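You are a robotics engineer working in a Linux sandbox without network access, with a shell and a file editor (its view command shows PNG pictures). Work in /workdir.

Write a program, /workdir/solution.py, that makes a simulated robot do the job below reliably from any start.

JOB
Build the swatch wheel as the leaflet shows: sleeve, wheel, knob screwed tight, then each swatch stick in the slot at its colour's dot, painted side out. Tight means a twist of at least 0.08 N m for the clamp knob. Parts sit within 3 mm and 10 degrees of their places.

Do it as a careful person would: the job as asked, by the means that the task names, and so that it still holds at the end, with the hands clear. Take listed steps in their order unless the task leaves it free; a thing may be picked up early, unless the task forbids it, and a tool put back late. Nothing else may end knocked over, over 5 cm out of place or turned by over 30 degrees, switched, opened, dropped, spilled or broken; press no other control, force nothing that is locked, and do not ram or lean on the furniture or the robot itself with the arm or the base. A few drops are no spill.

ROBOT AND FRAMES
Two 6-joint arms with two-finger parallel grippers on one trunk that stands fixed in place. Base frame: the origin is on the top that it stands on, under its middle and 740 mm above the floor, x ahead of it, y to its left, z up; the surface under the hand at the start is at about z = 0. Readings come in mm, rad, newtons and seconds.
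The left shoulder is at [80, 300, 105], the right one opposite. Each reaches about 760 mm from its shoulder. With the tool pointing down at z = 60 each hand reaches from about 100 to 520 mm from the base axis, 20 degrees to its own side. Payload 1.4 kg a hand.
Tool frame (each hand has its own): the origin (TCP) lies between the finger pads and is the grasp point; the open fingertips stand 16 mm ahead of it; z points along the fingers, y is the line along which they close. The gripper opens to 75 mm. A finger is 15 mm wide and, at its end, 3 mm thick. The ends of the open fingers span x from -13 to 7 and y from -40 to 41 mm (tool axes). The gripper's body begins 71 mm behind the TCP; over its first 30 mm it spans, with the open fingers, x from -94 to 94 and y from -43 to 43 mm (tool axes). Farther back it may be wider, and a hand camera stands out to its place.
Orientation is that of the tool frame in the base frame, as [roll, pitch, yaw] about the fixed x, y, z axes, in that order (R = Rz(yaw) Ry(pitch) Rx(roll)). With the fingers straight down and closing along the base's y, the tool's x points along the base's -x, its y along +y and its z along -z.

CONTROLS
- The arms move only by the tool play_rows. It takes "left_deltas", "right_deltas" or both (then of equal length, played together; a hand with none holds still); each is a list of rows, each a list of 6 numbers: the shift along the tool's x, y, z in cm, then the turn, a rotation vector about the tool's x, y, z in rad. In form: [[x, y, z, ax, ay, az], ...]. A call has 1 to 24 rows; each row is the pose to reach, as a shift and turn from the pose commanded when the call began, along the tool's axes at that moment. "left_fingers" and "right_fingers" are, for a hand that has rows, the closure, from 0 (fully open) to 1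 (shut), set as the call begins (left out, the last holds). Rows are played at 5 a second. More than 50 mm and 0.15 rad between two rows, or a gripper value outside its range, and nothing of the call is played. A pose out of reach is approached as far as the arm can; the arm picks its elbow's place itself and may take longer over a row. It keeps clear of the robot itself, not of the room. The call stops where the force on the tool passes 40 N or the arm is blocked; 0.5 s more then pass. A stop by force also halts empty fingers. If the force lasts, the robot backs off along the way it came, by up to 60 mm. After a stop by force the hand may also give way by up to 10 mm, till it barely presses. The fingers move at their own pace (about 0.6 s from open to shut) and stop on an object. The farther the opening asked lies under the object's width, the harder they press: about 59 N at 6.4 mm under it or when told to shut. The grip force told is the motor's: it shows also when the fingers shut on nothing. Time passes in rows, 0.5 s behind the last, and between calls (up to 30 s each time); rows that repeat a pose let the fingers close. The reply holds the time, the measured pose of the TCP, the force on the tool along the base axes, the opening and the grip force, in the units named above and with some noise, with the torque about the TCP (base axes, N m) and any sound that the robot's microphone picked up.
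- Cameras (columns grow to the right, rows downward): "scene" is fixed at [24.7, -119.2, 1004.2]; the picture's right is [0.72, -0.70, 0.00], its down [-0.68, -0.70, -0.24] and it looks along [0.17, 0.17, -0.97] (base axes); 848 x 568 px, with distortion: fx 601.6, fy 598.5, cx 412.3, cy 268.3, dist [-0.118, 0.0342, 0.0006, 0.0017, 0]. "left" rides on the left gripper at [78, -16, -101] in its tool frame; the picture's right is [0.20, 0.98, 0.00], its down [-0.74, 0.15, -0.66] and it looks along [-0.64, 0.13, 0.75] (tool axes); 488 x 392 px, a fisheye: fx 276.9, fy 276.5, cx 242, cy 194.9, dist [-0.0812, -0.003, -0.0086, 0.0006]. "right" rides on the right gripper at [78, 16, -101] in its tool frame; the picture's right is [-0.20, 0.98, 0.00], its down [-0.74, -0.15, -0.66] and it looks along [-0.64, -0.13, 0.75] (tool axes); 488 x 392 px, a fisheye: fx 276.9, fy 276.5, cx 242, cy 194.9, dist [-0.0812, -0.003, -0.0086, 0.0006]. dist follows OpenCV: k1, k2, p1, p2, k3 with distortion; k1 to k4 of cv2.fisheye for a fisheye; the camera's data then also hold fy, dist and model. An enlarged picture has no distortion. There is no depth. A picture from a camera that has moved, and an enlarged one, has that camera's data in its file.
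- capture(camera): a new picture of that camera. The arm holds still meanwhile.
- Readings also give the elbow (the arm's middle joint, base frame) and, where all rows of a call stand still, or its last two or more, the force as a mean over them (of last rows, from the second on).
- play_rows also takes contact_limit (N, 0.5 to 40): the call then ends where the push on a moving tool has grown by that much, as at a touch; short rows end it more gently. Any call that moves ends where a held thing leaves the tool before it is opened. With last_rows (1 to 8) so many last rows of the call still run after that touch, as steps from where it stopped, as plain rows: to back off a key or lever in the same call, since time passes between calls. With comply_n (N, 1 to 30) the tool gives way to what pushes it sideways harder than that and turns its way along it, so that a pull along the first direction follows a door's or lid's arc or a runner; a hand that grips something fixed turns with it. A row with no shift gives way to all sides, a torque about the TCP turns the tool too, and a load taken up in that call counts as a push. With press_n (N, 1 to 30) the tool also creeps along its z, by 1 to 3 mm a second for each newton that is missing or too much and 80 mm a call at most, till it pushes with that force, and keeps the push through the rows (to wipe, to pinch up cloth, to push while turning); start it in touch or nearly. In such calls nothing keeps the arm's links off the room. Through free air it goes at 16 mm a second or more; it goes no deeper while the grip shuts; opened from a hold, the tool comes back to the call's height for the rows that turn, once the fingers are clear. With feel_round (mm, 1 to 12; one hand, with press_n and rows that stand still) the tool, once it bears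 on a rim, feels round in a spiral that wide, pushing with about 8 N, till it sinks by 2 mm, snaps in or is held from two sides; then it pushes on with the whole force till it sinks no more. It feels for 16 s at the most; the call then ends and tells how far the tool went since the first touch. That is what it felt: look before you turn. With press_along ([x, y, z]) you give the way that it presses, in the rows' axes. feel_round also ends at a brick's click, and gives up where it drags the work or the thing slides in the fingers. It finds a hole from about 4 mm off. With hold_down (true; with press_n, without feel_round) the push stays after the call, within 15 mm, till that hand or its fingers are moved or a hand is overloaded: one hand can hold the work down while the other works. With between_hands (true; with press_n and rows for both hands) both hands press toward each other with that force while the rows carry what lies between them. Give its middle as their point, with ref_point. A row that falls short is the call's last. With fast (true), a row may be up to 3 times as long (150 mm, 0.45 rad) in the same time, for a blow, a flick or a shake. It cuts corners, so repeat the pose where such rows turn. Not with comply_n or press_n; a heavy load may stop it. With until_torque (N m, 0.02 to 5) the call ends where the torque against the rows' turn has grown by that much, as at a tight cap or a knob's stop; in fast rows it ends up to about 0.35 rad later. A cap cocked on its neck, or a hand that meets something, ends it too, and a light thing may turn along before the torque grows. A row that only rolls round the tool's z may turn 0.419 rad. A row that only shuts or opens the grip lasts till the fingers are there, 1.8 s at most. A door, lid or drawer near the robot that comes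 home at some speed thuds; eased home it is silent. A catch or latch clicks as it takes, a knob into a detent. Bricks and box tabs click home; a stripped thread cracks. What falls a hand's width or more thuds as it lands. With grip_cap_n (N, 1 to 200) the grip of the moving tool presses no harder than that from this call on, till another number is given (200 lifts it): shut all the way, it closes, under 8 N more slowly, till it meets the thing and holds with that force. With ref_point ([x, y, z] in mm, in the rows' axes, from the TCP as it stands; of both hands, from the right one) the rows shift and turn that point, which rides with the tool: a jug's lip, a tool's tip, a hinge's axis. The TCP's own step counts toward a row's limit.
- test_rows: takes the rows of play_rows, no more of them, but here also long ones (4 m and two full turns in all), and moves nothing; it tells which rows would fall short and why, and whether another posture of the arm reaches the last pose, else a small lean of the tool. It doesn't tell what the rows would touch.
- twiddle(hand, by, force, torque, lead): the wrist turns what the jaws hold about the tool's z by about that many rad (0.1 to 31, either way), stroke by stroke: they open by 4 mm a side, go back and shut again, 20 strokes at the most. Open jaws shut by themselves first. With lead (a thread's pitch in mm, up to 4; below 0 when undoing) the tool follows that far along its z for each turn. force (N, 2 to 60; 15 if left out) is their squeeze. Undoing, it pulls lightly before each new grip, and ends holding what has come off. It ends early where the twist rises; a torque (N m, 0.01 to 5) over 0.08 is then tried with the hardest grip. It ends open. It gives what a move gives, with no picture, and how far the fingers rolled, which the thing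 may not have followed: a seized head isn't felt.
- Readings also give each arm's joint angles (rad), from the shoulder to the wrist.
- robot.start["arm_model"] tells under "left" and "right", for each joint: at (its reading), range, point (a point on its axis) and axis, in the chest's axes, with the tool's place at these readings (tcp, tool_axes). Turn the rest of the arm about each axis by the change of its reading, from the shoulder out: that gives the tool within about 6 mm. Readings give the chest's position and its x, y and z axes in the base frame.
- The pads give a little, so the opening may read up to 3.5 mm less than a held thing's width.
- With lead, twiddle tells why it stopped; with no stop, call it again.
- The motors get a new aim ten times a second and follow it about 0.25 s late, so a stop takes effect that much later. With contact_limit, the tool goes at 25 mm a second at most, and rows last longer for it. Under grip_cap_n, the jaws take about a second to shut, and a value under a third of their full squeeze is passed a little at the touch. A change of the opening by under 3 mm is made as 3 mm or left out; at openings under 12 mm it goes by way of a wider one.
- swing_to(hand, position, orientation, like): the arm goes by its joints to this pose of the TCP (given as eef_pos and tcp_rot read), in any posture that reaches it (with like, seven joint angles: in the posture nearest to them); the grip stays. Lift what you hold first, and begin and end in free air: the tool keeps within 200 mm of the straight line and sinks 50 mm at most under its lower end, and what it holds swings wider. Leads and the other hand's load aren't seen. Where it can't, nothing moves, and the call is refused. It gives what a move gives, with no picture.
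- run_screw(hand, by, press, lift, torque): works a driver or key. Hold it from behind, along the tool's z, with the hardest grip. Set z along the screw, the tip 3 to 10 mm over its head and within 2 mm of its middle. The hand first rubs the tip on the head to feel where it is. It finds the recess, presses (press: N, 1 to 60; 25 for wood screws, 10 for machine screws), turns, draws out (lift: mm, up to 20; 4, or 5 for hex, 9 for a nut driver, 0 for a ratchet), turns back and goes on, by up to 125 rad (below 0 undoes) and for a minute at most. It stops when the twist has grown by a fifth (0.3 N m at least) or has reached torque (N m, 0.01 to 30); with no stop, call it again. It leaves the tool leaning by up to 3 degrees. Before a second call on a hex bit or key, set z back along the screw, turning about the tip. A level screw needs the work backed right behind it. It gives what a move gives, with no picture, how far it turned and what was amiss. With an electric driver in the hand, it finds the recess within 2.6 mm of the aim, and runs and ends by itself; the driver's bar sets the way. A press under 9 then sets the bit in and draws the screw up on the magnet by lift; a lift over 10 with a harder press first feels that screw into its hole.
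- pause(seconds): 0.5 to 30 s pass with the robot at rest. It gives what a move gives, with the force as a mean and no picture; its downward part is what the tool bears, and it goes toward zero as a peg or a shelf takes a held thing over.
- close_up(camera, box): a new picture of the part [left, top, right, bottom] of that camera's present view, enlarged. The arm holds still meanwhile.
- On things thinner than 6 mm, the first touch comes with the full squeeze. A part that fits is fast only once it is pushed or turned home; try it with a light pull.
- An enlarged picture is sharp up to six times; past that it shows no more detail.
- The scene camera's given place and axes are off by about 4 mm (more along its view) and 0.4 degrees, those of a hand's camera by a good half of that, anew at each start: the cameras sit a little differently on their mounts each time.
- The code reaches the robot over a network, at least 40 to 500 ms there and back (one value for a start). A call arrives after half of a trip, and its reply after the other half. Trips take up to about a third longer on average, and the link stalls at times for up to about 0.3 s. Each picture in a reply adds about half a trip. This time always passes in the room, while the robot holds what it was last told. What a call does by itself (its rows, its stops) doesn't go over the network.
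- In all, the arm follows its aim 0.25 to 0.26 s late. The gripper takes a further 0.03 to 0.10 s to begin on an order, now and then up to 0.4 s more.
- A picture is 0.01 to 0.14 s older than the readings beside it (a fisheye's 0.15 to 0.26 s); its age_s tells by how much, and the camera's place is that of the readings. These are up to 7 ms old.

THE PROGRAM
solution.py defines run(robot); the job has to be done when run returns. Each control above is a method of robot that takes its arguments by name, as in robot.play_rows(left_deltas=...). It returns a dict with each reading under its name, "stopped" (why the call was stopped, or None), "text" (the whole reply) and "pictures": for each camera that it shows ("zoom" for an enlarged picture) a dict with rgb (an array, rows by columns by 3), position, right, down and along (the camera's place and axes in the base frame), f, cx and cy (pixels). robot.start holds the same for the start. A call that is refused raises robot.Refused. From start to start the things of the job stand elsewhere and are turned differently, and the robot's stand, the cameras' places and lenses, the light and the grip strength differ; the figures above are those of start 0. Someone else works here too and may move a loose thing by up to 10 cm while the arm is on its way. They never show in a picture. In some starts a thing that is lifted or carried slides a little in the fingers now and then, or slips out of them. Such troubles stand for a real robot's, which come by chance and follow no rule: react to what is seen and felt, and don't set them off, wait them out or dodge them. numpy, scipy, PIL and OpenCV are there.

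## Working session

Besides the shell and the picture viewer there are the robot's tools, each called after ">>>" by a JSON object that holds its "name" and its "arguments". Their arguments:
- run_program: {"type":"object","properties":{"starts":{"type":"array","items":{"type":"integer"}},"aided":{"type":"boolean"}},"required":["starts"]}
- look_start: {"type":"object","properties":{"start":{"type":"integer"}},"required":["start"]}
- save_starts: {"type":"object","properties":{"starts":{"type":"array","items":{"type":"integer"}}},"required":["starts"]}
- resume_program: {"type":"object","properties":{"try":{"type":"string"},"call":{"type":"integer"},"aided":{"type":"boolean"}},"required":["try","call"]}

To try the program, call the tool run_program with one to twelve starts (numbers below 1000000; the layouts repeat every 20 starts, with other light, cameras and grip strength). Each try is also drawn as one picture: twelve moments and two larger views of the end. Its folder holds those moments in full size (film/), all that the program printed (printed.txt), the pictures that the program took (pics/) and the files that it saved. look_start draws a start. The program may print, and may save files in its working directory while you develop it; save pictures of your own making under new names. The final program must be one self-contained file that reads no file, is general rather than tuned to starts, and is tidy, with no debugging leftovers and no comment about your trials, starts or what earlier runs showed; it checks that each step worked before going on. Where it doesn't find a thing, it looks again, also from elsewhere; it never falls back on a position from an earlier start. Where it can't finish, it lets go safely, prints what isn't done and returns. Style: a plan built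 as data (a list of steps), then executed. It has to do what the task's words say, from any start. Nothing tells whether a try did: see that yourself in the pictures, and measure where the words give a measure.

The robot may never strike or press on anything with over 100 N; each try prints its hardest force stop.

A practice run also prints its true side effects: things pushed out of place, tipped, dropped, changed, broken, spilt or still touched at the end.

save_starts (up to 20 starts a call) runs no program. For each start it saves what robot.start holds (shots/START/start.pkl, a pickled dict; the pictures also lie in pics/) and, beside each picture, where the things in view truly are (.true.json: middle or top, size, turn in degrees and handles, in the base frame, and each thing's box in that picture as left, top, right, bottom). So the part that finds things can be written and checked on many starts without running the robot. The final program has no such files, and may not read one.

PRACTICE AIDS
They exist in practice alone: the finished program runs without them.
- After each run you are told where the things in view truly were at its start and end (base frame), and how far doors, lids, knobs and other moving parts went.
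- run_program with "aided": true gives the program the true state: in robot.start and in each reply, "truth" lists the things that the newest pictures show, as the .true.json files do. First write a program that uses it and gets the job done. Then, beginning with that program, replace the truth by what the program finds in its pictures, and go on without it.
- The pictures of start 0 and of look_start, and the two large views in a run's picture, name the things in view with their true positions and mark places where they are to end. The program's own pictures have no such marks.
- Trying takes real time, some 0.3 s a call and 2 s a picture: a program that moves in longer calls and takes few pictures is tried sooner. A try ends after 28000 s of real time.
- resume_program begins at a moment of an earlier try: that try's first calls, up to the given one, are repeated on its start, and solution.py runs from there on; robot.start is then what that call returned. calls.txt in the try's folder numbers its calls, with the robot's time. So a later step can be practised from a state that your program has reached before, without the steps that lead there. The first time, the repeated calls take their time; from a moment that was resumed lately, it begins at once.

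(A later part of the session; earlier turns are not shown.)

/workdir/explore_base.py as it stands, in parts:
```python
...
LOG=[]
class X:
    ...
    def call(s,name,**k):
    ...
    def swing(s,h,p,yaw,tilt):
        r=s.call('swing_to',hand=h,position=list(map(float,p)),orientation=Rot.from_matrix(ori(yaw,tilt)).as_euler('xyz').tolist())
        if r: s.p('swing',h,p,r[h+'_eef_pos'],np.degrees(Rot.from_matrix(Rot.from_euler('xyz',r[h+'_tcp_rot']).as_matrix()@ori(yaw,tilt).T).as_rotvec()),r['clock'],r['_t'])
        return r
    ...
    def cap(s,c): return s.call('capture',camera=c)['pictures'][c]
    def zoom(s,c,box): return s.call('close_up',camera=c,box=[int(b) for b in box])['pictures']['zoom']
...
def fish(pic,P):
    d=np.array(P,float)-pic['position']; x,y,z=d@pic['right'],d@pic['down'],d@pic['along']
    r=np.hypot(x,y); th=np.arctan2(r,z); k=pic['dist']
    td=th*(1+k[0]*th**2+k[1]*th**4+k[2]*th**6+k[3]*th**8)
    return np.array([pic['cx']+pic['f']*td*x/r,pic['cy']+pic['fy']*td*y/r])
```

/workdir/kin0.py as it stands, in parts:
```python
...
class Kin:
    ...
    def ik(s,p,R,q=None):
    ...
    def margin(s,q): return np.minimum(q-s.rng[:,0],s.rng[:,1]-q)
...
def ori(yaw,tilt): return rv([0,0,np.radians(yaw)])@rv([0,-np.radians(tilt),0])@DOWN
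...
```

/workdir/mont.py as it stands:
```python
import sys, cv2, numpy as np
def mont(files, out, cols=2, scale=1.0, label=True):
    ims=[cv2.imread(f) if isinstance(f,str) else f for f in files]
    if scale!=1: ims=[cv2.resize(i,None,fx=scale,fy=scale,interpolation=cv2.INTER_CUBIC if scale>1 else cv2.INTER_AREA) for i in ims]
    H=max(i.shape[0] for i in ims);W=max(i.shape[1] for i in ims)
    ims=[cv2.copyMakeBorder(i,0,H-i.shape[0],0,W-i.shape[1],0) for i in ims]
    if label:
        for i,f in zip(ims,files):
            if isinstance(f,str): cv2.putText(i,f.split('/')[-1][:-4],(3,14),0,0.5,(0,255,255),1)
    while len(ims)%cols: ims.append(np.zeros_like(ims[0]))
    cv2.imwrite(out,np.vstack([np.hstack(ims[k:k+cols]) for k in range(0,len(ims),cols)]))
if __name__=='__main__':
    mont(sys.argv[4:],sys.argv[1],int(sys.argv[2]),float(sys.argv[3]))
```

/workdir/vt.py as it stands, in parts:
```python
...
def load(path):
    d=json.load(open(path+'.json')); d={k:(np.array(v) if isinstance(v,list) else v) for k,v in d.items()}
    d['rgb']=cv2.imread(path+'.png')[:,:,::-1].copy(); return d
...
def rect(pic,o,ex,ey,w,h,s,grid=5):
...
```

View /workdir/view/a.png

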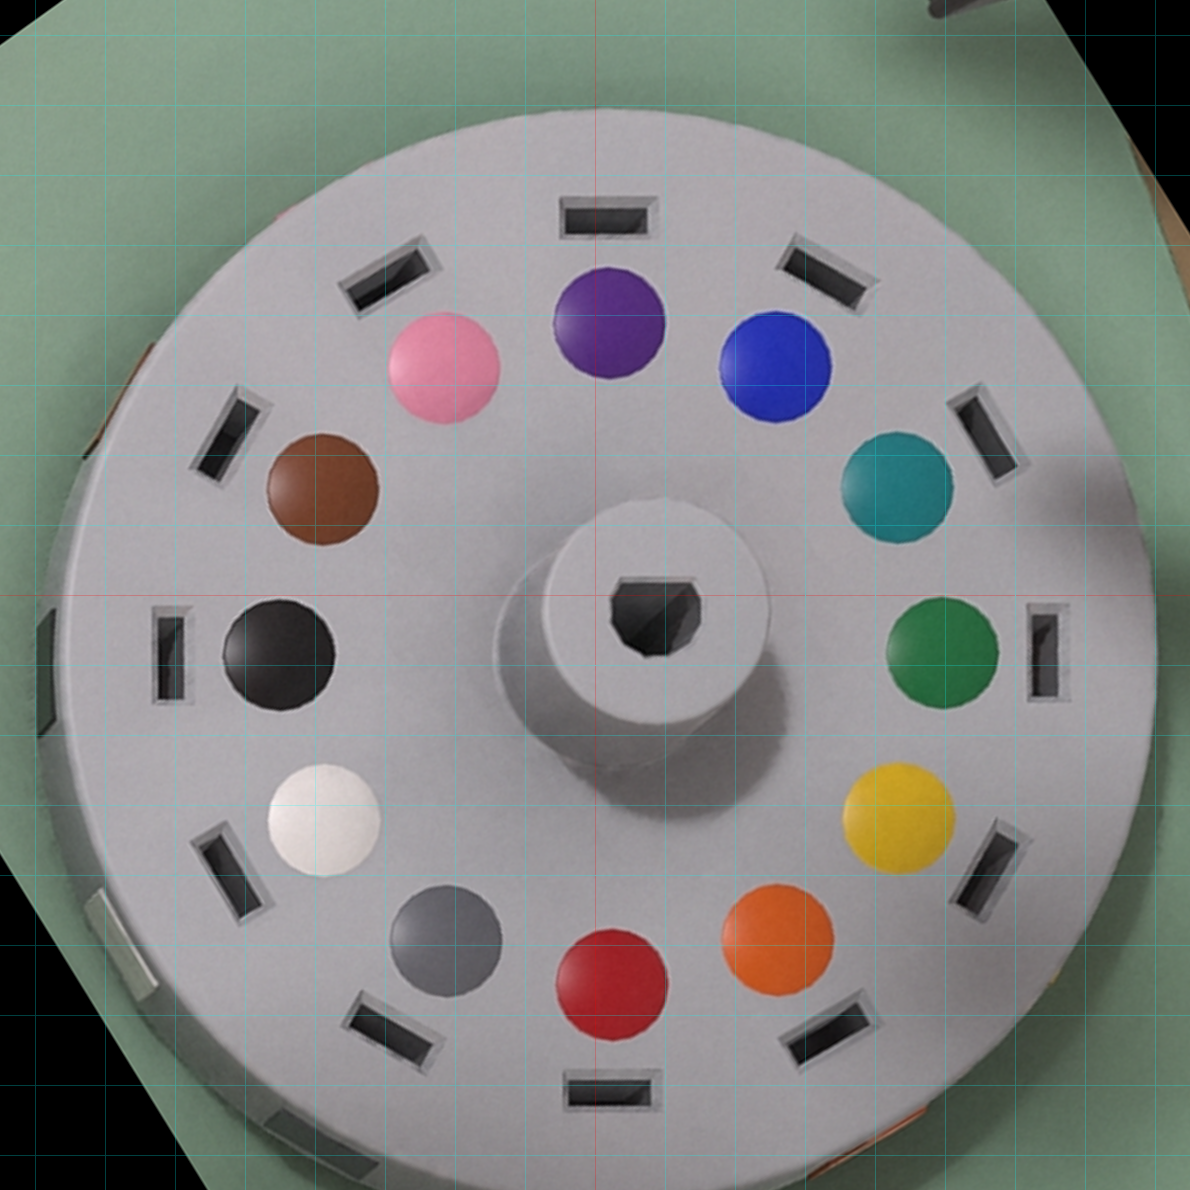

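```bash
cd /workdir; python3 -c "
from vt import *
from mont import mont
p=load('runs/002_start5/pics/007_zoom')
a=rect(p,[295,30,16],[0,-1,0],[-1,0,0],130,130,6,10)
p=load('runs/002_start5/pics/009_zoom')
b=rect(p,[227,237,20],[0,-1,0],[-1,0,0],240,60,6.5,10)
p=load('runs/002_start5/pics/008_zoom')
c=rect(p,[322,-215,26],[0,-1,0],[-1,0,0],65,65,12,5)
top=np.hstack([a,c]); 
cv2.imwrite('view/a.png',np.vstack([top,b]))
"
```

```text
(no output)
```

View /workdir/view/a.png

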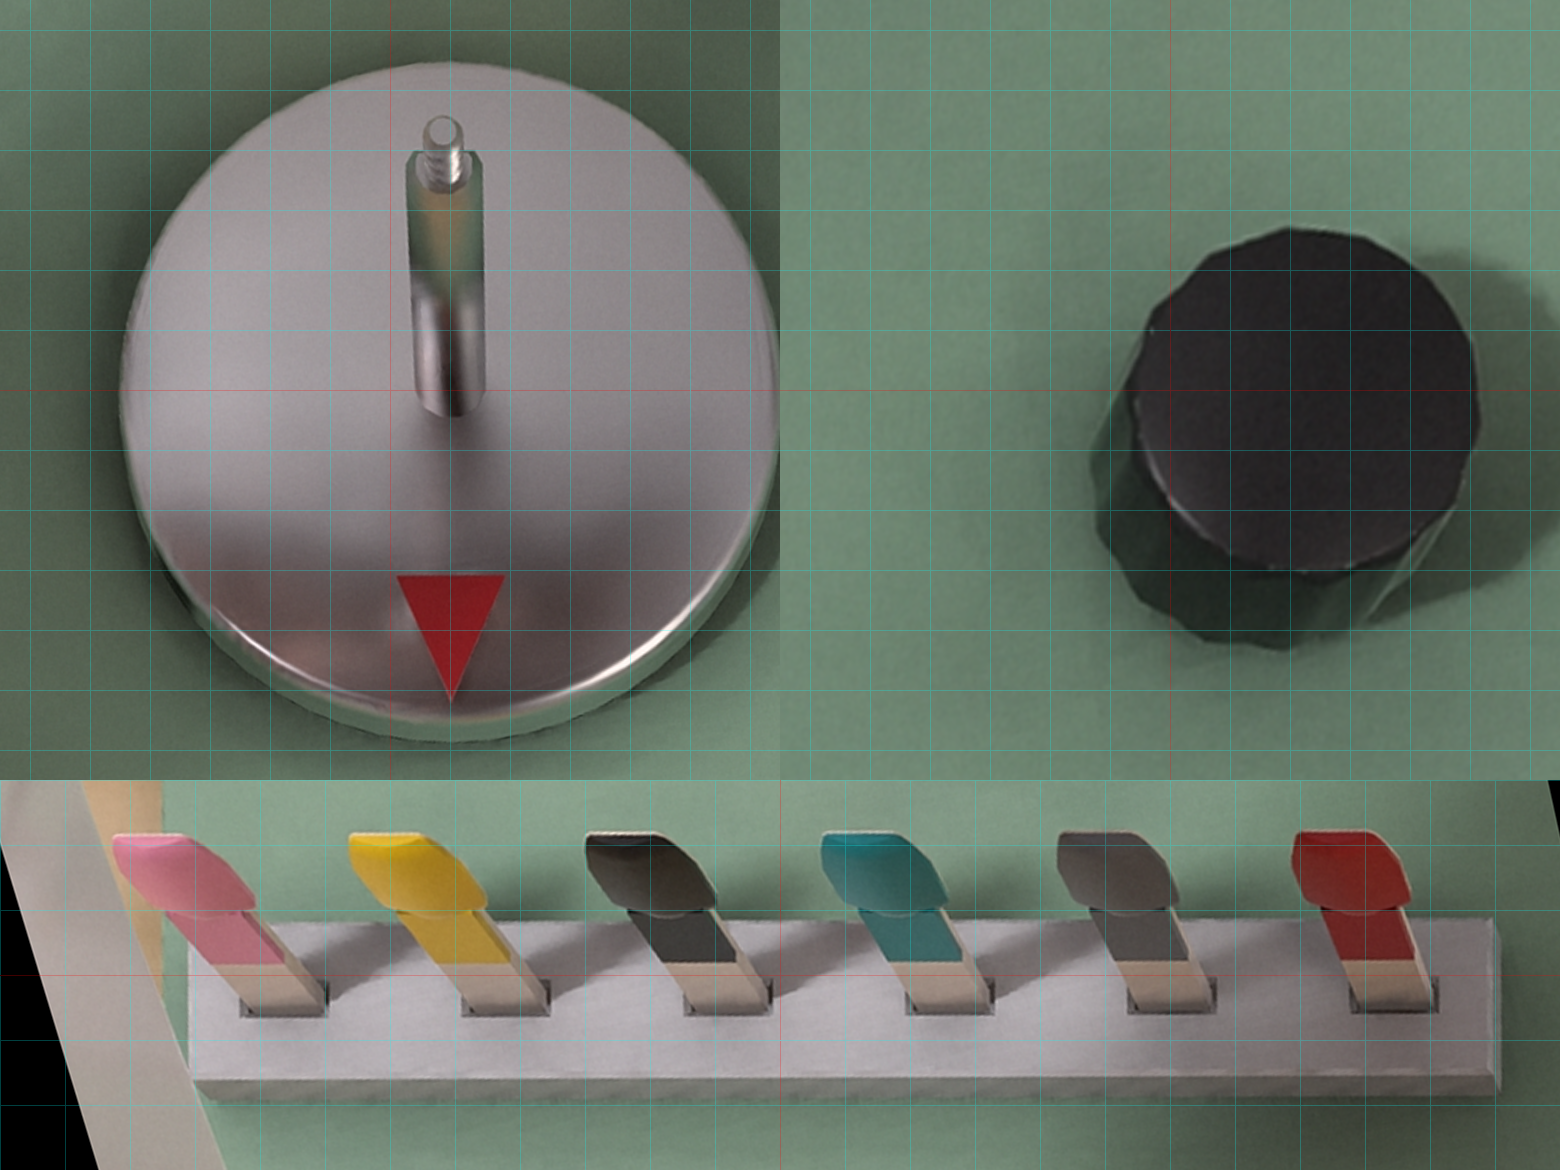

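```bash
cd /workdir; cat > feas.py <<'EOF'
from kin0 import *
st=pickle.load(open('shots/0/start.pkl','rb'))
K={h:Kin(st,h) for h in ('left','right')}
cols='red orange yellow green teal blue purple pink brown black white grey'.split()
rack=dict(purple=-262,green=-228,brown=-194,orange=-160,white=-126,blue=-92,red=152,grey=186,teal=220,black=254,yellow=288,pink=322)
def marg(h,p,yaw,t):
    k=K[h]; base=k.pt[0]; az=np.arctan2(p[1]-base[1],p[0]-base[0])
    q=k.at.copy(); q[0]=az*k.ax[0][2]
    rho=(np.radians(yaw)-az+np.pi)%(2*np.pi)-np.pi
    q[5]=rho*k.ax[5][2]
    q,ok=k.ik(np.array(p,float),ori(yaw,t),q)
    if not ok: return -99,0
    m=k.margin(q); return np.degrees(m.min()),m.argmin()
for i,c in enumerate(cols):
    a=np.radians(180+30*i); s=np.array([295+62*np.cos(a),30+62*np.sin(a)])
    print(c)
    for h in K:
        for y0 in (90,-90,0):
            res=[]
            for t in range(-40,50,10):
                m=[marg(h,[227,rack[c],z],y0,t) for z in (76,110)]+[marg(h,[*s,z],y0+30*i,t) for z in (136,158)]
                j=np.argmin([x[0] for x in m]); res.append((m[j][0],t,j,m[j][1]))
            if max(r[0] for r in res)>0: print('   ',h,y0,' '.join(f'{t}:{m:.0f}({"rrww"[j]}{jj+1})' for m,t,j,jj in res if m>-3))
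EOF
python3 feas.py
```

```text
red
    left -90 0:1(w4) 10:11(w4) 20:21(w4) 30:29(r4) 40:32(r4)
    left 0 0:2(w4) 10:9(w4) 20:14(w4) 30:20(w4) 40:24(w4)
    right 90 20:19(r4) 30:33(w4) 40:45(w4)
    right 0 30:6(r4) 40:12(r4)
orange
    left -90 20:17(r4) 30:37(r4) 40:51(w4)
    right 90 0:0(w4) 10:6(w4) 20:12(w4) 30:17(w4) 40:22(w4)
    right -90 -40:21(w6) -30:18(w6) -20:13(r6) -10:6(r6) 0:-2(r6)
    right 0 0:-2(w4) 10:10(w4) 20:21(w4) 30:32(r4) 40:33(r3)
yellow
    left -90 10:6(w4) 20:10(r4) 30:6(r4) 40:1(r4)
    left 0 -20:3(r4) -10:8(w4) 0:1(w4)
green
    left -90 30:18(w4) 40:26(w4)
    right 90 -40:-0(r4) -30:2(w6) -20:-1(w6)
    right -90 0:-2(w4) 10:7(w4) 20:-1(r6)
    right 0 0:-2(w4) 10:8(w4) 20:18(w4) 30:28(w4) 40:26(r3)
teal
    left 90 -40:0(w4) -30:0(w4) -20:-1(w4)
blue
    right 0 -20:3(w4) -10:-1(w4)
purple
    right -90 20:5(r4) 30:-2(r6)
pink
    left 90 10:8(w4) 20:11(r4) 30:7(r4) 40:2(r4)
    left 0 -20:3(r4) -10:6(w4) 0:1(w4)
brown
black
    left 90 0:2(w4) 10:9(r4) 20:5(r4)
    left 0 0:3(w4) 10:10(w4) 20:17(w4) 30:24(w4) 40:24(r3)
    right 90 40:18(w4)
white
    left -90 10:2(w4) 20:-2(w4)
    left 0 10:-1(r4) 20:6(r4) 30:13(r4) 40:18(r4)
    right 90 20:13(w4) 30:28(w4) 40:37(r3)
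    right 0 -20:3(r4) -10:4(w4)
grey
    left 90 -40:16(w4) -30:15(w4) -20:12(w4) -10:9(w4) 0:5(w4)
    left -90 -10:-0(w4) 0:4(w4) 10:8(w4) 20:11(w4) 30:14(w4) 40:15(w4)
    left 0 0:3(w4) 10:13(w4) 20:23(w4) 30:32(r4) 40:30(r3)
    right 90 30:33(r4) 40:51(w4)
```

```bash
cd /workdir; cat explore_base.py > solution.py; sed -n '/^class Kin/,/^DOWN/p' kin0.py | grep -v '^DOWN' >> solution.py; cat >> solution.py <<'EOF'
def run(robot):
    x=X(robot); rng=np.random.default_rng(1)
    W=[np.array(t['centre']) for t in robot.start['truth']['things'] if 'slotted' in t['name']][0] if isinstance(robot.start['truth'],dict) else [np.array(t['centre']) for t in robot.start['truth'] if 'slotted' in t['name']][0]
    LOG.append(('start',{},robot.start,robot.start))
    ring=W+np.array([[70*np.cos(a),70*np.sin(a),0] for a in np.arange(12)*np.pi/6])
    for h,n in (('left',26),('right',14)):
        k=Kin(robot.start,h); pic0=robot.start['pictures'][h]
        R0=Rot.from_euler('xyz',robot.start[h+'_tcp_rot']).as_matrix(); p0=np.array(robot.start[h+'_eef_pos'])
        def cam(p,R):
            d=dict(pic0); d['position']=p+R@R0.T@(pic0['position']-p0)
            for a in ('right','down','along'): d[a]=R@R0.T@pic0[a]
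            return d
        done=0
        while done<n:
            p=np.array([rng.uniform(200,420),rng.uniform(40,380) if h=='left' else rng.uniform(-150,200),rng.uniform(160,230)])
            yaw=rng.uniform(-130,130); t=rng.uniform(-5,40)
            base=k.pt[0]; az=np.arctan2(p[1]-base[1],p[0]-base[0]); q=k.at.copy(); q[0]=az*k.ax[0][2]; q[5]=((np.radians(yaw)-az+np.pi)%(2*np.pi)-np.pi)*k.ax[5][2]
            q,ok=k.ik(p,ori(yaw,t),q)
            if not ok or k.margin(q).min()<0.03: continue
            c=cam(p,ori(yaw,t)); uv=np.array([fish(c,P) for P in ring])
            if uv[:,0].min()<50 or uv[:,0].max()>440 or uv[:,1].min()<10 or uv[:,1].max()>175: continue
            if x.swing(h,p,yaw,t) is None: continue
            x.call('play_rows',**{h+'_deltas':[[0]*6]*2})
            lo=np.maximum(uv.min(0)-18,0); hi=np.minimum(uv.max(0)+18,[488,392])
            x.zoom(h,[*lo,*hi]); done+=1
            if done%3==0: x.cap(h)
        x.swing(h,[300,420 if h=='left' else -300,200],0,20)
    x.done()
EOF
```

```text
(no output)
```

>>> {"name": "run_program", "arguments": {"starts": [5,8,13], "aided": true}}

```text
start 5: the program ran to its end; ended at 104 s after 134 calls; force stops 0; side effects: none; picture: runs/005_start5/film.png
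truly, at the start (base frame, mm): spacer sleeve middle [387.0, -165.0, 33.0], turned -94.0 degrees; slotted wheel middle [357.0, 208.0, 25.0], turned -20.0 degrees; red swatch stick middle [227.0, 152.0, 45.0], turned -90.0 degrees; orange swatch stick middle [227.0, -160.0, 45.0], turned -90.0 degrees; yellow swatch stick middle [227.0, 288.0, 45.0], turned -90.0 degrees; green swatch stick middle [227.0, -228.0, 45.0], turned -90.0 degrees; teal swatch stick middle [227.0, 220.0, 45.0], turned -90.0 degrees; blue swatch stick middle [227.0, -92.0, 45.0], turned -90.0 degrees; purple swatch stick middle [227.0, -262.0, 45.0], turned -90.0 degrees; pink swatch stick middle [227.0, 322.0, 45.0], turned -90.0 degrees; brown swatch stick middle [227.0, -194.0, 45.0], turned -90.0 degrees; black swatch stick middle [227.0, 254.0, 45.0], turned -90.0 degrees; white swatch stick middle [227.0, -126.0, 45.0], turned -90.0 degrees; grey swatch stick middle [227.0, 186.0, 45.0], turned -90.0 degrees; clamp knob middle [322.0, -215.0, 17.0], turned -174.0 degrees; swatch wheel leaflet middle [600.0, 96.0, 133.0], turned -92.0 degrees
truly, at the end (base frame, mm): spacer sleeve middle [387.0, -165.0, 33.0], turned -94.0 degrees; slotted wheel middle [357.0, 208.0, 25.0], turned -20.0 degrees; red swatch stick middle [227.0, 152.0, 45.0], turned -90.0 degrees; orange swatch stick middle [227.0, -160.0, 45.0], turned -90.0 degrees; yellow swatch stick middle [227.0, 288.0, 45.0], turned -90.0 degrees; green swatch stick middle [227.0, -228.0, 45.0], turned -90.0 degrees; teal swatch stick middle [227.0, 220.0, 45.0], turned -90.0 degrees; blue swatch stick middle [227.0, -92.0, 45.0], turned -90.0 degrees; purple swatch stick middle [227.0, -262.0, 45.0], turned -90.0 degrees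; pink swatch stick middle [227.0, 322.0, 45.0], turned -90.0 degrees; brown swatch stick middle [227.0, -194.0, 45.0], turned -90.0 degrees; black swatch stick middle [227.0, 254.0, 45.0], turned -90.0 degrees; white swatch stick middle [227.0, -126.0, 45.0], turned -90.0 degrees; grey swatch stick middle [227.0, 186.0, 45.0], turned -90.0 degrees; clamp knob middle [322.0, -215.0, 17.0], turned -174.0 degrees; wrist cushion middle [159.0, 703.0, 19.0], turned -88.0 degrees

start 8: the program ran to its end; ended at 139 s after 134 calls; force stops 0; side effects: none; picture: runs/005_start8/film.png
truly, at the start (base frame, mm): spacer sleeve middle [435.0, -156.0, 33.0], turned -20.0 degrees; slotted wheel middle [348.0, 253.0, 25.0], turned 108.0 degrees; red swatch stick middle [227.0, 152.0, 45.0], turned -90.0 degrees; orange swatch stick middle [227.0, -160.0, 45.0], turned -90.0 degrees; yellow swatch stick middle [227.0, 288.0, 45.0], turned -90.0 degrees; green swatch stick middle [227.0, -228.0, 45.0], turned -90.0 degrees; teal swatch stick middle [227.0, 220.0, 45.0], turned -90.0 degrees; blue swatch stick middle [227.0, -92.0, 45.0], turned -90.0 degrees; purple swatch stick middle [227.0, -262.0, 45.0], turned -90.0 degrees; pink swatch stick middle [227.0, 322.0, 45.0], turned -90.0 degrees; brown swatch stick middle [227.0, -194.0, 45.0], turned -90.0 degrees; black swatch stick middle [227.0, 254.0, 45.0], turned -90.0 degrees; white swatch stick middle [227.0, -126.0, 45.0], turned -90.0 degrees; grey swatch stick middle [227.0, 186.0, 45.0], turned -90.0 degrees; clamp knob middle [360.0, -205.0, 17.0], turned -90.0 degrees; swatch wheel leaflet middle [579.0, 155.0, 133.0], turned -88.0 degrees
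truly, at the end (base frame, mm): spacer sleeve middle [435.0, -156.0, 33.0], turned -20.0 degrees; slotted wheel middle [348.0, 253.0, 25.0], turned 108.0 degrees; red swatch stick middle [227.0, 152.0, 45.0], turned -90.0 degrees; orange swatch stick middle [227.0, -160.0, 45.0], turned -90.0 degrees; yellow swatch stick middle [227.0, 288.0, 45.0], turned -90.0 degrees; green swatch stick middle [227.0, -228.0, 45.0], turned -90.0 degrees; teal swatch stick middle [227.0, 220.0, 45.0], turned -90.0 degrees; blue swatch stick middle [227.0, -92.0, 45.0], turned -90.0 degrees; purple swatch stick middle [227.0, -262.0, 45.0], turned -90.0 degrees; pink swatch stick middle [227.0, 322.0, 45.0], turned -90.0 degrees; brown swatch stick middle [227.0, -194.0, 45.0], turned -90.0 degrees; black swatch stick middle [227.0, 254.0, 45.0], turned -90.0 degrees; white swatch stick middle [227.0, -126.0, 45.0], turned -90.0 degrees; grey swatch stick middle [227.0, 186.0, 45.0], turned -90.0 degrees; clamp knob middle [360.0, -205.0, 17.0], turned -90.0 degrees; swatch wheel foot middle [295.0, 30.0, 63.0], turned -90.0 degrees

start 13: the program ran to its end; ended at 136 s after 134 calls; force stops 0; side effects: none; picture: runs/005_start13/film.png
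truly, at the start (base frame, mm): spacer sleeve middle [357.0, -161.0, 33.0], turned 98.0 degrees; slotted wheel middle [375.0, 209.0, 25.0], turned -175.0 degrees; orange swatch stick middle [227.0, -160.0, 45.0], turned -90.0 degrees; yellow swatch stick middle [227.0, 288.0, 45.0], turned -90.0 degrees; green swatch stick middle [227.0, -228.0, 45.0], turned -90.0 degrees; teal swatch stick middle [227.0, 220.0, 45.0], turned -90.0 degrees; blue swatch stick middle [227.0, -92.0, 45.0], turned -90.0 degrees; purple swatch stick middle [227.0, -262.0, 45.0], turned -90.0 degrees; pink swatch stick middle [227.0, 322.0, 45.0], turned -90.0 degrees; brown swatch stick middle [227.0, -194.0, 45.0], turned -90.0 degrees; black swatch stick middle [227.0, 254.0, 45.0], turned -90.0 degrees; white swatch stick middle [227.0, -126.0, 45.0], turned -90.0 degrees; grey swatch stick middle [227.0, 186.0, 45.0], turned -90.0 degrees; clamp knob middle [360.0, -205.0, 17.0], turned -90.0 degrees; green parts board middle [330.0, 30.0, 10.0], turned -90.0 degrees; swatch wheel foot middle [295.0, 30.0, 63.0], turned -90.0 degrees
truly, at the end (base frame, mm): spacer sleeve middle [357.0, -161.0, 33.0], turned 98.0 degrees; slotted wheel middle [375.0, 209.0, 25.0], turned -175.0 degrees; red swatch stick middle [227.0, 152.0, 45.0], turned -90.0 degrees; orange swatch stick middle [227.0, -160.0, 45.0], turned -90.0 degrees; yellow swatch stick middle [227.0, 288.0, 45.0], turned -90.0 degrees; green swatch stick middle [227.0, -228.0, 45.0], turned -90.0 degrees; teal swatch stick middle [227.0, 220.0, 45.0], turned -90.0 degrees; blue swatch stick middle [227.0, -92.0, 45.0], turned -90.0 degrees; purple swatch stick middle [227.0, -262.0, 45.0], turned -90.0 degrees; pink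 swatch stick middle [227.0, 322.0, 45.0], turned -90.0 degrees; brown swatch stick middle [227.0, -194.0, 45.0], turned -90.0 degrees; black swatch stick middle [227.0, 254.0, 45.0], turned -90.0 degrees; white swatch stick middle [227.0, -126.0, 45.0], turned -90.0 degrees; grey swatch stick middle [227.0, 186.0, 45.0], turned -90.0 degrees; clamp knob middle [360.0, -205.0, 17.0], turned -90.0 degrees; wrist cushion middle [159.0, 703.0, 19.0], turned -88.0 degrees
```

```bash
cd /workdir; ls runs; d=$(ls -d runs/* | tail -1); python3 mont.py view/a.png 8 0.45 $(ls $d/pics/*zoom.png )
```

```text
002_start5
003_start5
004_start5
005_start13
005_start5
005_start8
```

View /workdir/view/a.png

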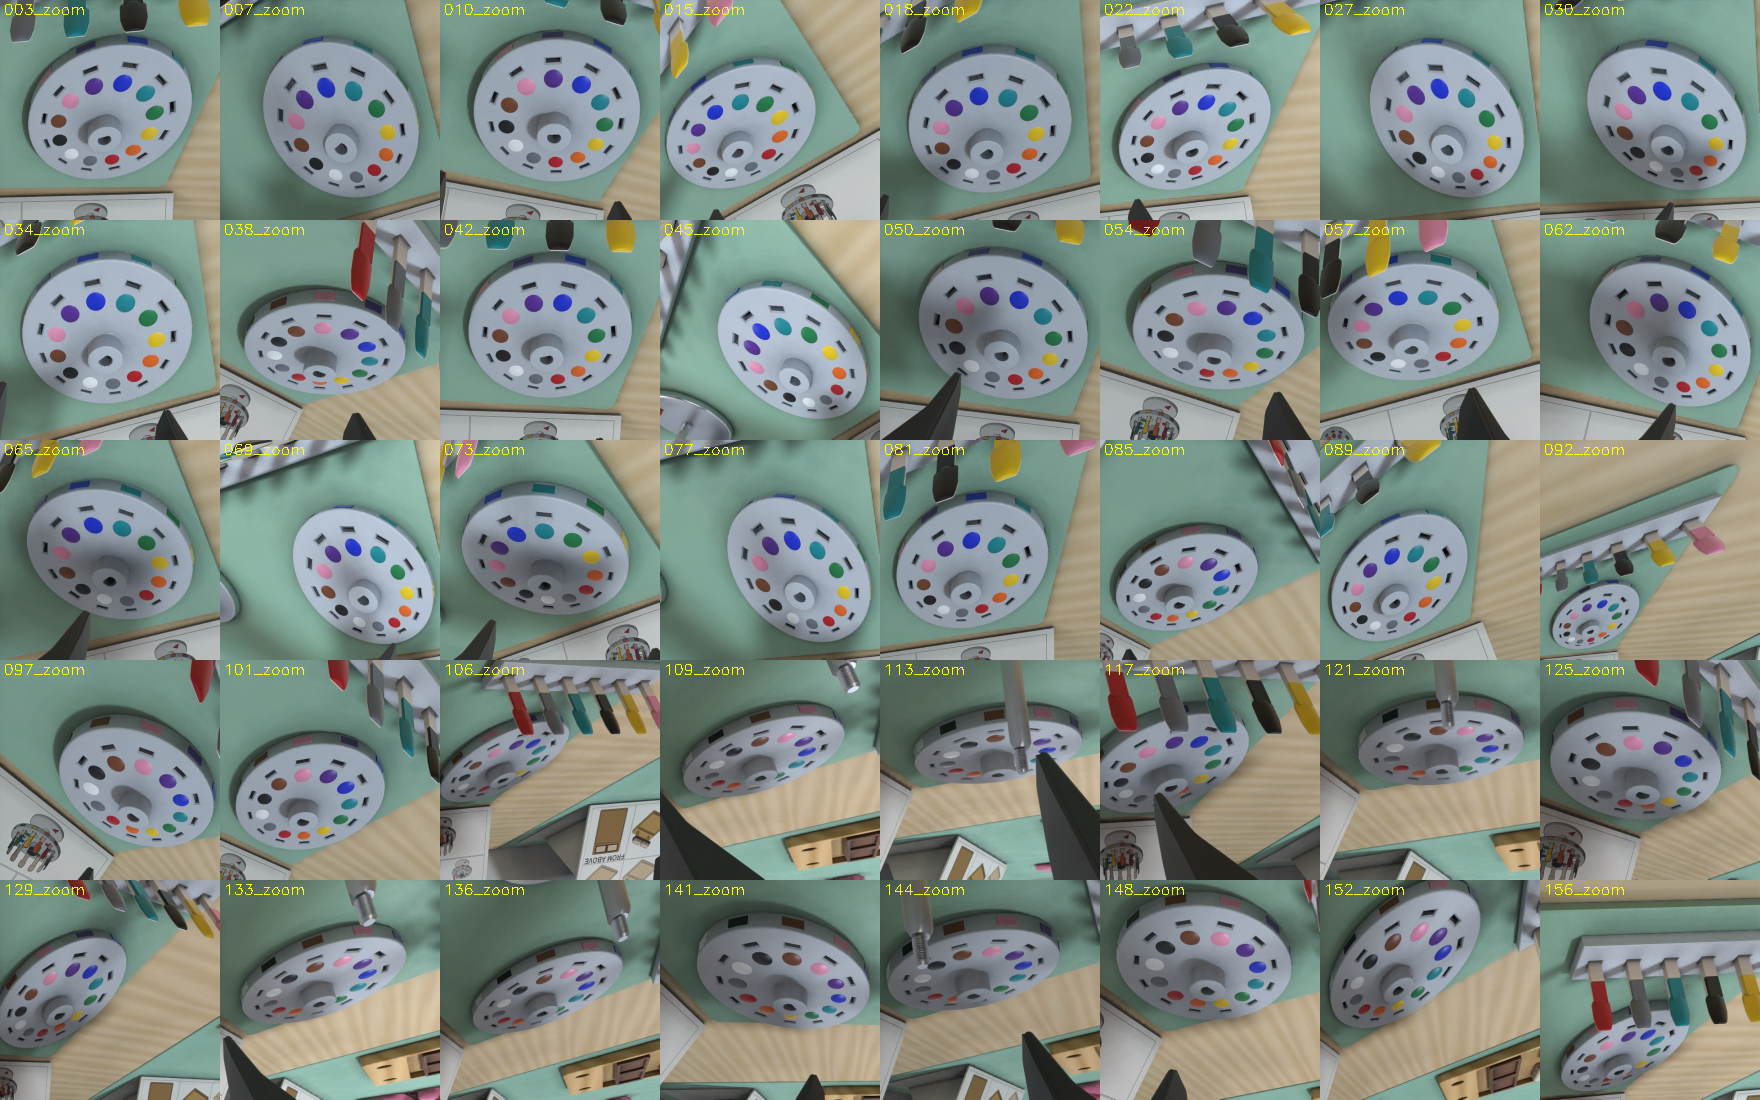

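```bash
cd /workdir; mkdir -p src; cat > v0.py <<'EOF'
import numpy as np, cv2, pickle
from scipy.spatial.transform import Rotation
from scipy.optimize import least_squares
np.set_printoptions(precision=3,suppress=True,linewidth=200)
def unit(v): return v/(np.linalg.norm(v,axis=-1,keepdims=True)+1e-12)
def frame(p=(0,0,0),R=None):
    T=np.eye(4); T[:3,3]=p
    if R is not None: T[:3,:3]=R
    return T
def turn(v): return cv2.Rodrigues(np.asarray(v,float))[0]
def twist(x): return frame(x[:3],turn(x[3:]))
def untwist(T): return np.r_[T[:3,3],cv2.Rodrigues(np.ascontiguousarray(T[:3,:3]))[0].ravel()]
def at(T,P): return np.asarray(P,float)@np.swapaxes(T[...,:3,:3],-1,-2)+(T[:3,3] if T.ndim==2 else T[:,None,:3,3])
inv=np.linalg.inv
class View:
    def __init__(s,pic):
        s.rgb=pic['rgb'].astype(np.float32); s.f=np.array([pic['f'],pic.get('fy',pic['f'])]); s.c=np.array([pic['cx'],pic['cy']])
        s.model=pic.get('model'); s.k=pic.get('dist')
        s.read=frame(pic['position'],Rotation.from_matrix(np.c_[pic['right'],pic['down'],pic['along']]).as_matrix()); s.soft={}
    def pixels(s,P):
        xy,z=P[...,:2],P[...,2:]
        if s.model=='fisheye':
            r=np.linalg.norm(xy,axis=-1,keepdims=True)+1e-9; t=np.minimum(np.arctan2(r,z),1.4); k=s.k; t2=t*t
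            xy=xy/r*t*(1+t2*(k[0]+t2*(k[1]+t2*(k[2]+t2*k[3]))))
        else: xy=xy/np.maximum(z,1e-3)
        return xy*s.f+s.c
    def inside(s,uv,m=2):
        h,w=s.rgb.shape[:2]; return (uv[...,0]>m)&(uv[...,0]<w-1-m)&(uv[...,1]>m)&(uv[...,1]<h-1-m)
    def colours(s,uv,blur=0.7):
        b=round(blur*4)/4
        if b not in s.soft: s.soft[b]=cv2.GaussianBlur(s.rgb,(0,0),b)
        m=np.clip(uv,-9,9999).reshape(-1,2).astype(np.float32); n=len(m); pad=-n%1000
        m=np.vstack([m,np.zeros((pad,2),np.float32)]).reshape(-1,1000,2)
        return cv2.remap(s.soft[b],m,None,cv2.INTER_LINEAR,borderMode=cv2.BORDER_REPLICATE).reshape(-1,3)[:n].reshape(uv.shape[:-1]+(3,))
def circle(c,r,n,con,a0=0,a1=2*np.pi):
    a=a0+(a1-a0)*(np.arange(n)+.5)/n; o=np.c_[np.cos(a),np.sin(a),0*a]
    return np.stack([c+r*o,np.c_[-o[:,1],o[:,0],0*a],o,np.tile(unit(np.array(con,float)),(n,1))],1)
NAMES='red orange yellow green teal blue purple pink brown black white grey'.split()
PAINT=np.array([[165,35,42],[205,90,35],[205,165,35],[42,112,60],[42,122,132],[38,52,175],[88,42,128],[220,125,160],[112,62,42],[40,38,40],[212,202,202],[100,100,108]],float)
GREY=np.array([168,166,174.])
def ring(r,z=0): 
    a=np.pi+np.arange(12)*np.pi/6; return np.c_[r*np.cos(a),r*np.sin(a),z+0*a]
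def wheel_edges(eye,R=47,r=8,z=14.3):
    E=np.vstack([circle(c,r,24,GREY-p) for c,p in zip(ring(R,z),PAINT)])
    return E
def score(view,Ts,E,gap):
    out=[]
    for k in range(0,len(Ts),1000):
        T=Ts[k:k+1000]
        a=view.pixels(at(T,E[:,0]-gap*E[:,2])); b=view.pixels(at(T,E[:,0]+gap*E[:,2]))
        ca,cb=view.colours(a,1),view.colours(b,1); d=(cb-ca)/((ca+cb).mean(-1,keepdims=True)/2+20)
        r=(d*E[:,3]).sum(-1); n=np.linalg.norm(d,axis=-1)
        out.append((np.clip(r/(n+0.1),0,1)**3*view.inside(a)*view.inside(b)).mean(1))
    return np.concatenate(out)
def trace(view,T,E,span):
    P=at(T,E[:,0]); uv=view.pixels(P)
    t=unit(view.pixels(P+0.1*E[:,1]@T[:3,:3].T)-uv); n=np.c_[-t[:,1],t[:,0]]
    n*=np.sign(((view.pixels(P+0.1*E[:,2]@T[:3,:3].T)-uv)*n).sum(1))[:,None]
    sc=np.median(view.f[0]/np.linalg.norm(P,axis=1)); L=max(2.0,span*sc); step=max(0.5,L/12)
    s=np.arange(-int(L/step)-2,int(L/step)+3)*step
    pts=uv[:,None,None]+s[None,:,None,None]*n[:,None,None]+np.array([-1.5,0,1.5])[None,None,:,None]*t[:,None,None]
    c=view.colours(pts,max(0.75,step)).mean(2)
    d=(c[:,2:]-c[:,:-2])/(c.mean((1,2))[:,None,None]+20)
    r=np.where(E[:,3].any(1)[:,None],(d*E[:,3][:,None]).sum(-1),np.linalg.norm(d,axis=-1)); s=s[1:-1]
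    mid=r[:,1:-1]; peak=(mid>=r[:,:-2])&(mid>r[:,2:])
    k=np.argmax(np.where(peak,mid*np.exp(-.5*(s[1:-1]/L)**2),-1),1)+1; i=np.arange(len(E))
    a,b,c_=r[i,k-1],r[i,k],r[i,k+1]
    off=s[k]+step*np.clip(.5*(a-c_)/np.minimum(a-2*b+c_,-1e-6),-.5,.5)
    w=np.clip(b/0.04,0,1)*peak[i,k-1]*view.inside(uv,3)*np.clip(b/(np.linalg.norm(d[i,k],axis=1)+1e-6),0,1)**2
    return uv+off[:,None]*n,n,w,L
def fit(view,T,edges,spans=(5,3,1.5,1,0.7),prior=(30,.2)):
    T0=T.copy(); W=np.repeat(1/np.array(prior),3)
    for span in spans:
        E=edges(inv(T)[:3,3]); uv,n,w,L=trace(view,T,E,span)
        for it in range(4):
            res=lambda x:((view.pixels(at(T@twist(x),E[:,0]))-uv)*n).sum(1)
            r=res(np.zeros(6)); J=np.stack([(res(e)-r)/e.sum() for e in np.diag([.01]*3+[1e-4]*3)],1)
            c=max(0.4,L*(0.6,0.4,0.25,0.2)[it]); ww=w/(1+(r/c)**2)**2
            H=J.T@(J*ww[:,None])/c**2+np.diag(W**2); g=J.T@(ww*r)/c**2+W**2*untwist(inv(T0)@T)
            T=T@twist(-np.linalg.solve(H,g))
    r=res(np.zeros(6)); good=(w>0.3)&(abs(r)<1)
    return T,good.mean(),np.sqrt(np.mean(r[good]**2)) if good.any() else 9,H,(E,uv,n,w*good)
def draw(view,T,E,im=None,col=(0,255,0),z=2):
    if im is None: im=cv2.resize(view.rgb.astype(np.uint8)[:,:,::-1],None,fx=z,fy=z,interpolation=cv2.INTER_CUBIC)
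    for u in view.pixels(at(T,E[:,0] if E.ndim==3 else E)):
        if np.abs(u).max()<5000: cv2.circle(im,tuple(np.round(((u+.5)*z-.5)*8).astype(int)),8,col,-1,cv2.LINE_AA,3)
    return im
def swivel(T,span,n):
    g=np.linspace(-span,span,n); d=unit(T[:3,3]); a=unit(np.cross(d,[0,1,0])); b=np.cross(d,a)
    R=Rotation.from_rotvec((g[:,None,None]*a+g[None,:,None]*b).reshape(-1,3)).as_matrix()
    Ts=np.tile(np.eye(4),(len(R),1,1)); Ts[:,:3,:3]=R
    return Ts@T
EOF
cat > cal1.py <<'EOF'
from v0 import *
import time
out={}
for st in (5,8,13):
    L=pickle.load(open(f'runs/005_start{st}/log.pkl','rb')); s0=L[0][2]
    tr=s0['truth']; tr=tr['things'] if isinstance(tr,dict) else tr
    w=[t for t in tr if 'slotted' in t['name']][0]
    Tw=frame([*w['centre'][:2],8],turn([0,0,np.radians(w['yaw']+90)]))
    rows=[]
    for name,k,r,last in L:
        if name!='close_up': continue
        v=View(r['pictures']['zoom']); T=inv(v.read)@Tw; t0=time.time()
        Ts=swivel(T,0.14,29); sc=score(v,Ts,wheel_edges(None)[::4],3); T1=Ts[sc.argmax()]
        T2,g,rms,H,obs=fit(v,T1,wheel_edges)
        h=k['camera']; C=Tw@inv(T2)
        tool=frame(last[h+'_eef_pos'],Rotation.from_euler('xyz',last[h+'_tcp_rot']).as_matrix())
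        true=C@inv(v.read)@tool
        print(st,h,f'{sc.max():.2f} {g:.2f} {rms:.2f}',np.round(true[:3,3]-tool[:3,3],1),np.round(np.degrees(untwist(true@inv(tool))[3:]),1),np.round(np.array(last[h+'_joint angles'])[[0,1,3,4,5,6]],2),f'{time.time()-t0:.2f}') if st==5 else 0
        rows.append(dict(h=h,q=np.array(last[h+'_joint angles'])[[0,1,3,4,5,6]],tool=tool,read=v.read,T=T2,H=H,g=g,rms=rms,Tw=Tw,obs=obs,f=v.f,c=v.c))
    out[st]=(s0['arm_model'],rows)
pickle.dump(out,open('cal1.pkl','wb'))
EOF
python3 cal1.py
```

```text
5 left 0.69 0.98 0.45 [ 0.2 -0.9 -5.1] [ 0.9  1.8 -2. ] [-0.28 -0.    1.54  1.48  1.02 -1.34] 0.10
5 left 0.53 0.98 0.46 [-0.4 10.5 -3.9] [ 3.   1.5 -1.8] [ 0.52 -0.37  1.72  1.42  1.63  0.16] 0.07
5 left 0.69 0.98 0.47 [-1.9  2.1 -2.7] [ 1.4  2.3 -2.2] [-0.09 -0.02  1.48  1.47  1.41 -0.69] 0.06
5 left 0.51 0.99 0.41 [-4.1  0.1 -4.3] [ 1.6  2.4 -2.5] [0.18 0.09 1.54 1.47 1.5  2.01] 0.05
5 left 0.58 0.97 0.45 [-2.1  8.  -2.6] [ 2.4  2.2 -2. ] [ 0.34 -0.22  1.7   1.44  1.65  0.34] 0.05
5 left 0.64 0.97 0.47 [ 1.   6.2 -2.3] [ 2.2  1.4 -2.4] [ 0.32 -0.13  1.61  1.5   1.42 -0.79] 0.05
5 left 0.58 0.98 0.47 [ 0.9  5.8 -3.2] [ 2.1  1.5 -2.3] [ 0.23 -0.36  1.9   1.42  1.34 -0.91] 0.06
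5 left 0.55 0.99 0.47 [-1.2  4.5 -3.9] [ 2.   1.9 -2.2] [ 0.11 -0.28  1.87  1.28  1.38 -0.55] 0.06
5 left 0.52 0.95 0.45 [ 1.5 11.1 -1.5] [ 3.   1.2 -2.2] [ 0.66 -0.09  1.61  1.44  1.61  0.21] 0.09
5 left 0.65 0.93 0.44 [-2.4  1.5 -1.5] [ 1.4  2.3 -2. ] [-0.14  0.21  1.4   1.32  1.41 -0.68] 0.05
5 left 0.69 0.99 0.46 [-2.   1.6 -3.5] [ 1.2  2.5 -2.2] [-0.17 -0.06  1.52  1.44  1.4  -0.58] 0.05
5 left 0.62 0.99 0.45 [-2.6  1.5 -4.1] [ 1.2  2.6 -2.2] [-0.17 -0.19  1.81  1.24  1.4  -0.5 ] 0.05
5 left 0.36 0.92 0.43 [ 2.6 10.6 -1. ] [ 3.9  1.  -1.9] [ 1.03 -0.07  1.69  1.5   2.13  1.52] 0.05
5 left 0.53 0.99 0.47 [-2.   7.5 -4.3] [ 2.6  2.  -2.1] [ 0.3  -0.4   1.85  1.33  1.59  0.04] 0.05
5 left 0.67 0.97 0.45 [ 0.1 -0.6 -3.4] [ 0.8  2.2 -2.2] [-0.3   0.16  1.35  1.48  1.23 -1.19] 0.05
5 left 0.59 0.91 0.45 [-3.   5.4 -2.4] [ 1.6  2.5 -2.2] [ 0.07 -0.24  1.84  1.35  1.57 -0.  ] 0.05
5 left 0.42 0.97 0.46 [-0.1 10.8 -3.3] [ 3.3  1.7 -2. ] [ 0.68 -0.4   1.96  1.32  1.87  0.83] 0.05
5 left 0.63 0.99 0.43 [-1.8 -1.4 -6.7] [ 0.7  2.3 -1.7] [-0.47 -0.37  1.79  1.37  1.1  -0.9 ] 0.05
5 left 0.58 0.97 0.44 [-3.9  3.8 -2.6] [ 1.1  2.8 -2.2] [-0.11 -0.28  1.74  1.48  1.56 -0.06] 0.05
5 left 0.62 0.94 0.42 [-1.6 -0.  -3.5] [ 0.8  2.4 -2.3] [-0.35 -0.24  1.7   1.5   1.31 -0.93] 0.05
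5 left 0.65 0.99 0.47 [-1.9  2.4 -1.1] [ 0.8  2.6 -2.2] [-0.17  0.13  1.47  1.43  1.49 -0.61] 0.05
5 left 0.56 0.95 0.44 [-0.4 -1.2 -5.2] [ 0.7  1.9 -2.1] [-0.37 -0.24  1.89  1.34  1.1  -1.23] 0.05
5 left 0.69 0.98 0.46 [-2.4  2.7 -2. ] [ 1.   2.6 -2.1] [-0.17  0.06  1.5   1.4   1.46 -0.54] 0.05
5 left 0.53 0.98 0.48 [-0.3  8.2 -6. ] [ 2.7  1.7 -1.5] [ 0.27 -0.49  1.92  1.24  1.44 -0.26] 0.05
5 left 0.63 1.00 0.46 [-2.3  1.6 -6.5] [ 1.5  2.4 -1.7] [-0.21 -0.37  1.83  1.24  1.27 -0.55] 0.05
5 left 0.47 0.97 0.40 [-0.6  9.  -3. ] [ 3.5  1.9 -1.9] [0.68 0.14 1.43 1.34 1.93 0.99] 0.05
5 right 0.52 0.81 0.44 [-8.7  2.9  4.4] [ 1.1 -1.  -0.1] [ 0.94 -0.42  1.86  1.08  1.84  0.36] 0.05
5 right 0.54 0.92 0.41 [-4.9  2.   2.2] [ 0.6 -1.3 -0.1] [ 0.63  0.45  0.99  1.34  1.3  -0.62] 0.05
5 right 0.43 0.71 0.45 [-5.9  0.1  3.8] [ 0.7 -1.2 -0.2] [ 0.72 -0.25  1.97  0.78  1.36 -0.28] 0.05
5 right 0.41 0.80 0.45 [-7.7  2.8  2.4] [ 0.9 -0.8 -0.1] [ 1.06 -0.02  1.77  0.8   1.69  0.18] 0.05
5 right 0.37 0.77 0.42 [-8.1  4.8  3.5] [ 1.1 -0.5 -0.2] [ 1.13 -0.25  1.78  1.2   1.95  0.7 ] 0.05
5 right 0.47 0.84 0.41 [-4.5  1.4  3.2] [ 0.5 -1.4 -0.3] [ 0.55  0.39  1.18  1.19  1.35 -0.51] 0.05
5 right 0.18 0.27 0.55 [-11.   14.1  -4.1] [ 0.8 -1.8 -2.5] [ 0.51 -0.1   1.83  0.96  1.13 -0.73] 0.05
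5 right 0.58 0.88 0.45 [-8.1  6.8 -0.2] [ 0.9 -0.5 -0.4] [1.23 0.42 1.15 1.29 1.86 0.81] 0.05
5 right 0.36 0.74 0.41 [-5.1  0.4  3.3] [ 0.5 -1.3 -0. ] [ 0.64 -0.04  1.65  1.11  1.15 -0.72] 0.05
5 right 0.65 0.97 0.44 [-9.4  4.2 -0.3] [ 0.8 -0.6 -0.1] [1.22 0.54 0.96 1.07 1.62 0.08] 0.05
5 right 0.65 0.97 0.41 [-7.   6.4  2.2] [ 1.  -0.8 -0.2] [0.98 0.37 0.97 1.4  1.8  0.5 ] 0.05
5 right 0.50 0.83 0.43 [-5.7  2.2  3. ] [ 0.5 -1.2 -0.1] [ 0.65  0.29  1.38  0.99  1.38 -0.34] 0.05
5 right 0.49 0.84 0.44 [-5.   0.6  4.1] [ 0.4 -1.4 -0.1] [ 0.42  0.18  1.36  1.05  1.19 -0.52] 0.05
5 right 0.59 0.95 0.42 [-5.5  1.   0.3] [ 0.8 -1.  -0.3] [ 0.96  0.5   1.07  1.2   1.11 -0.85] 0.05
```

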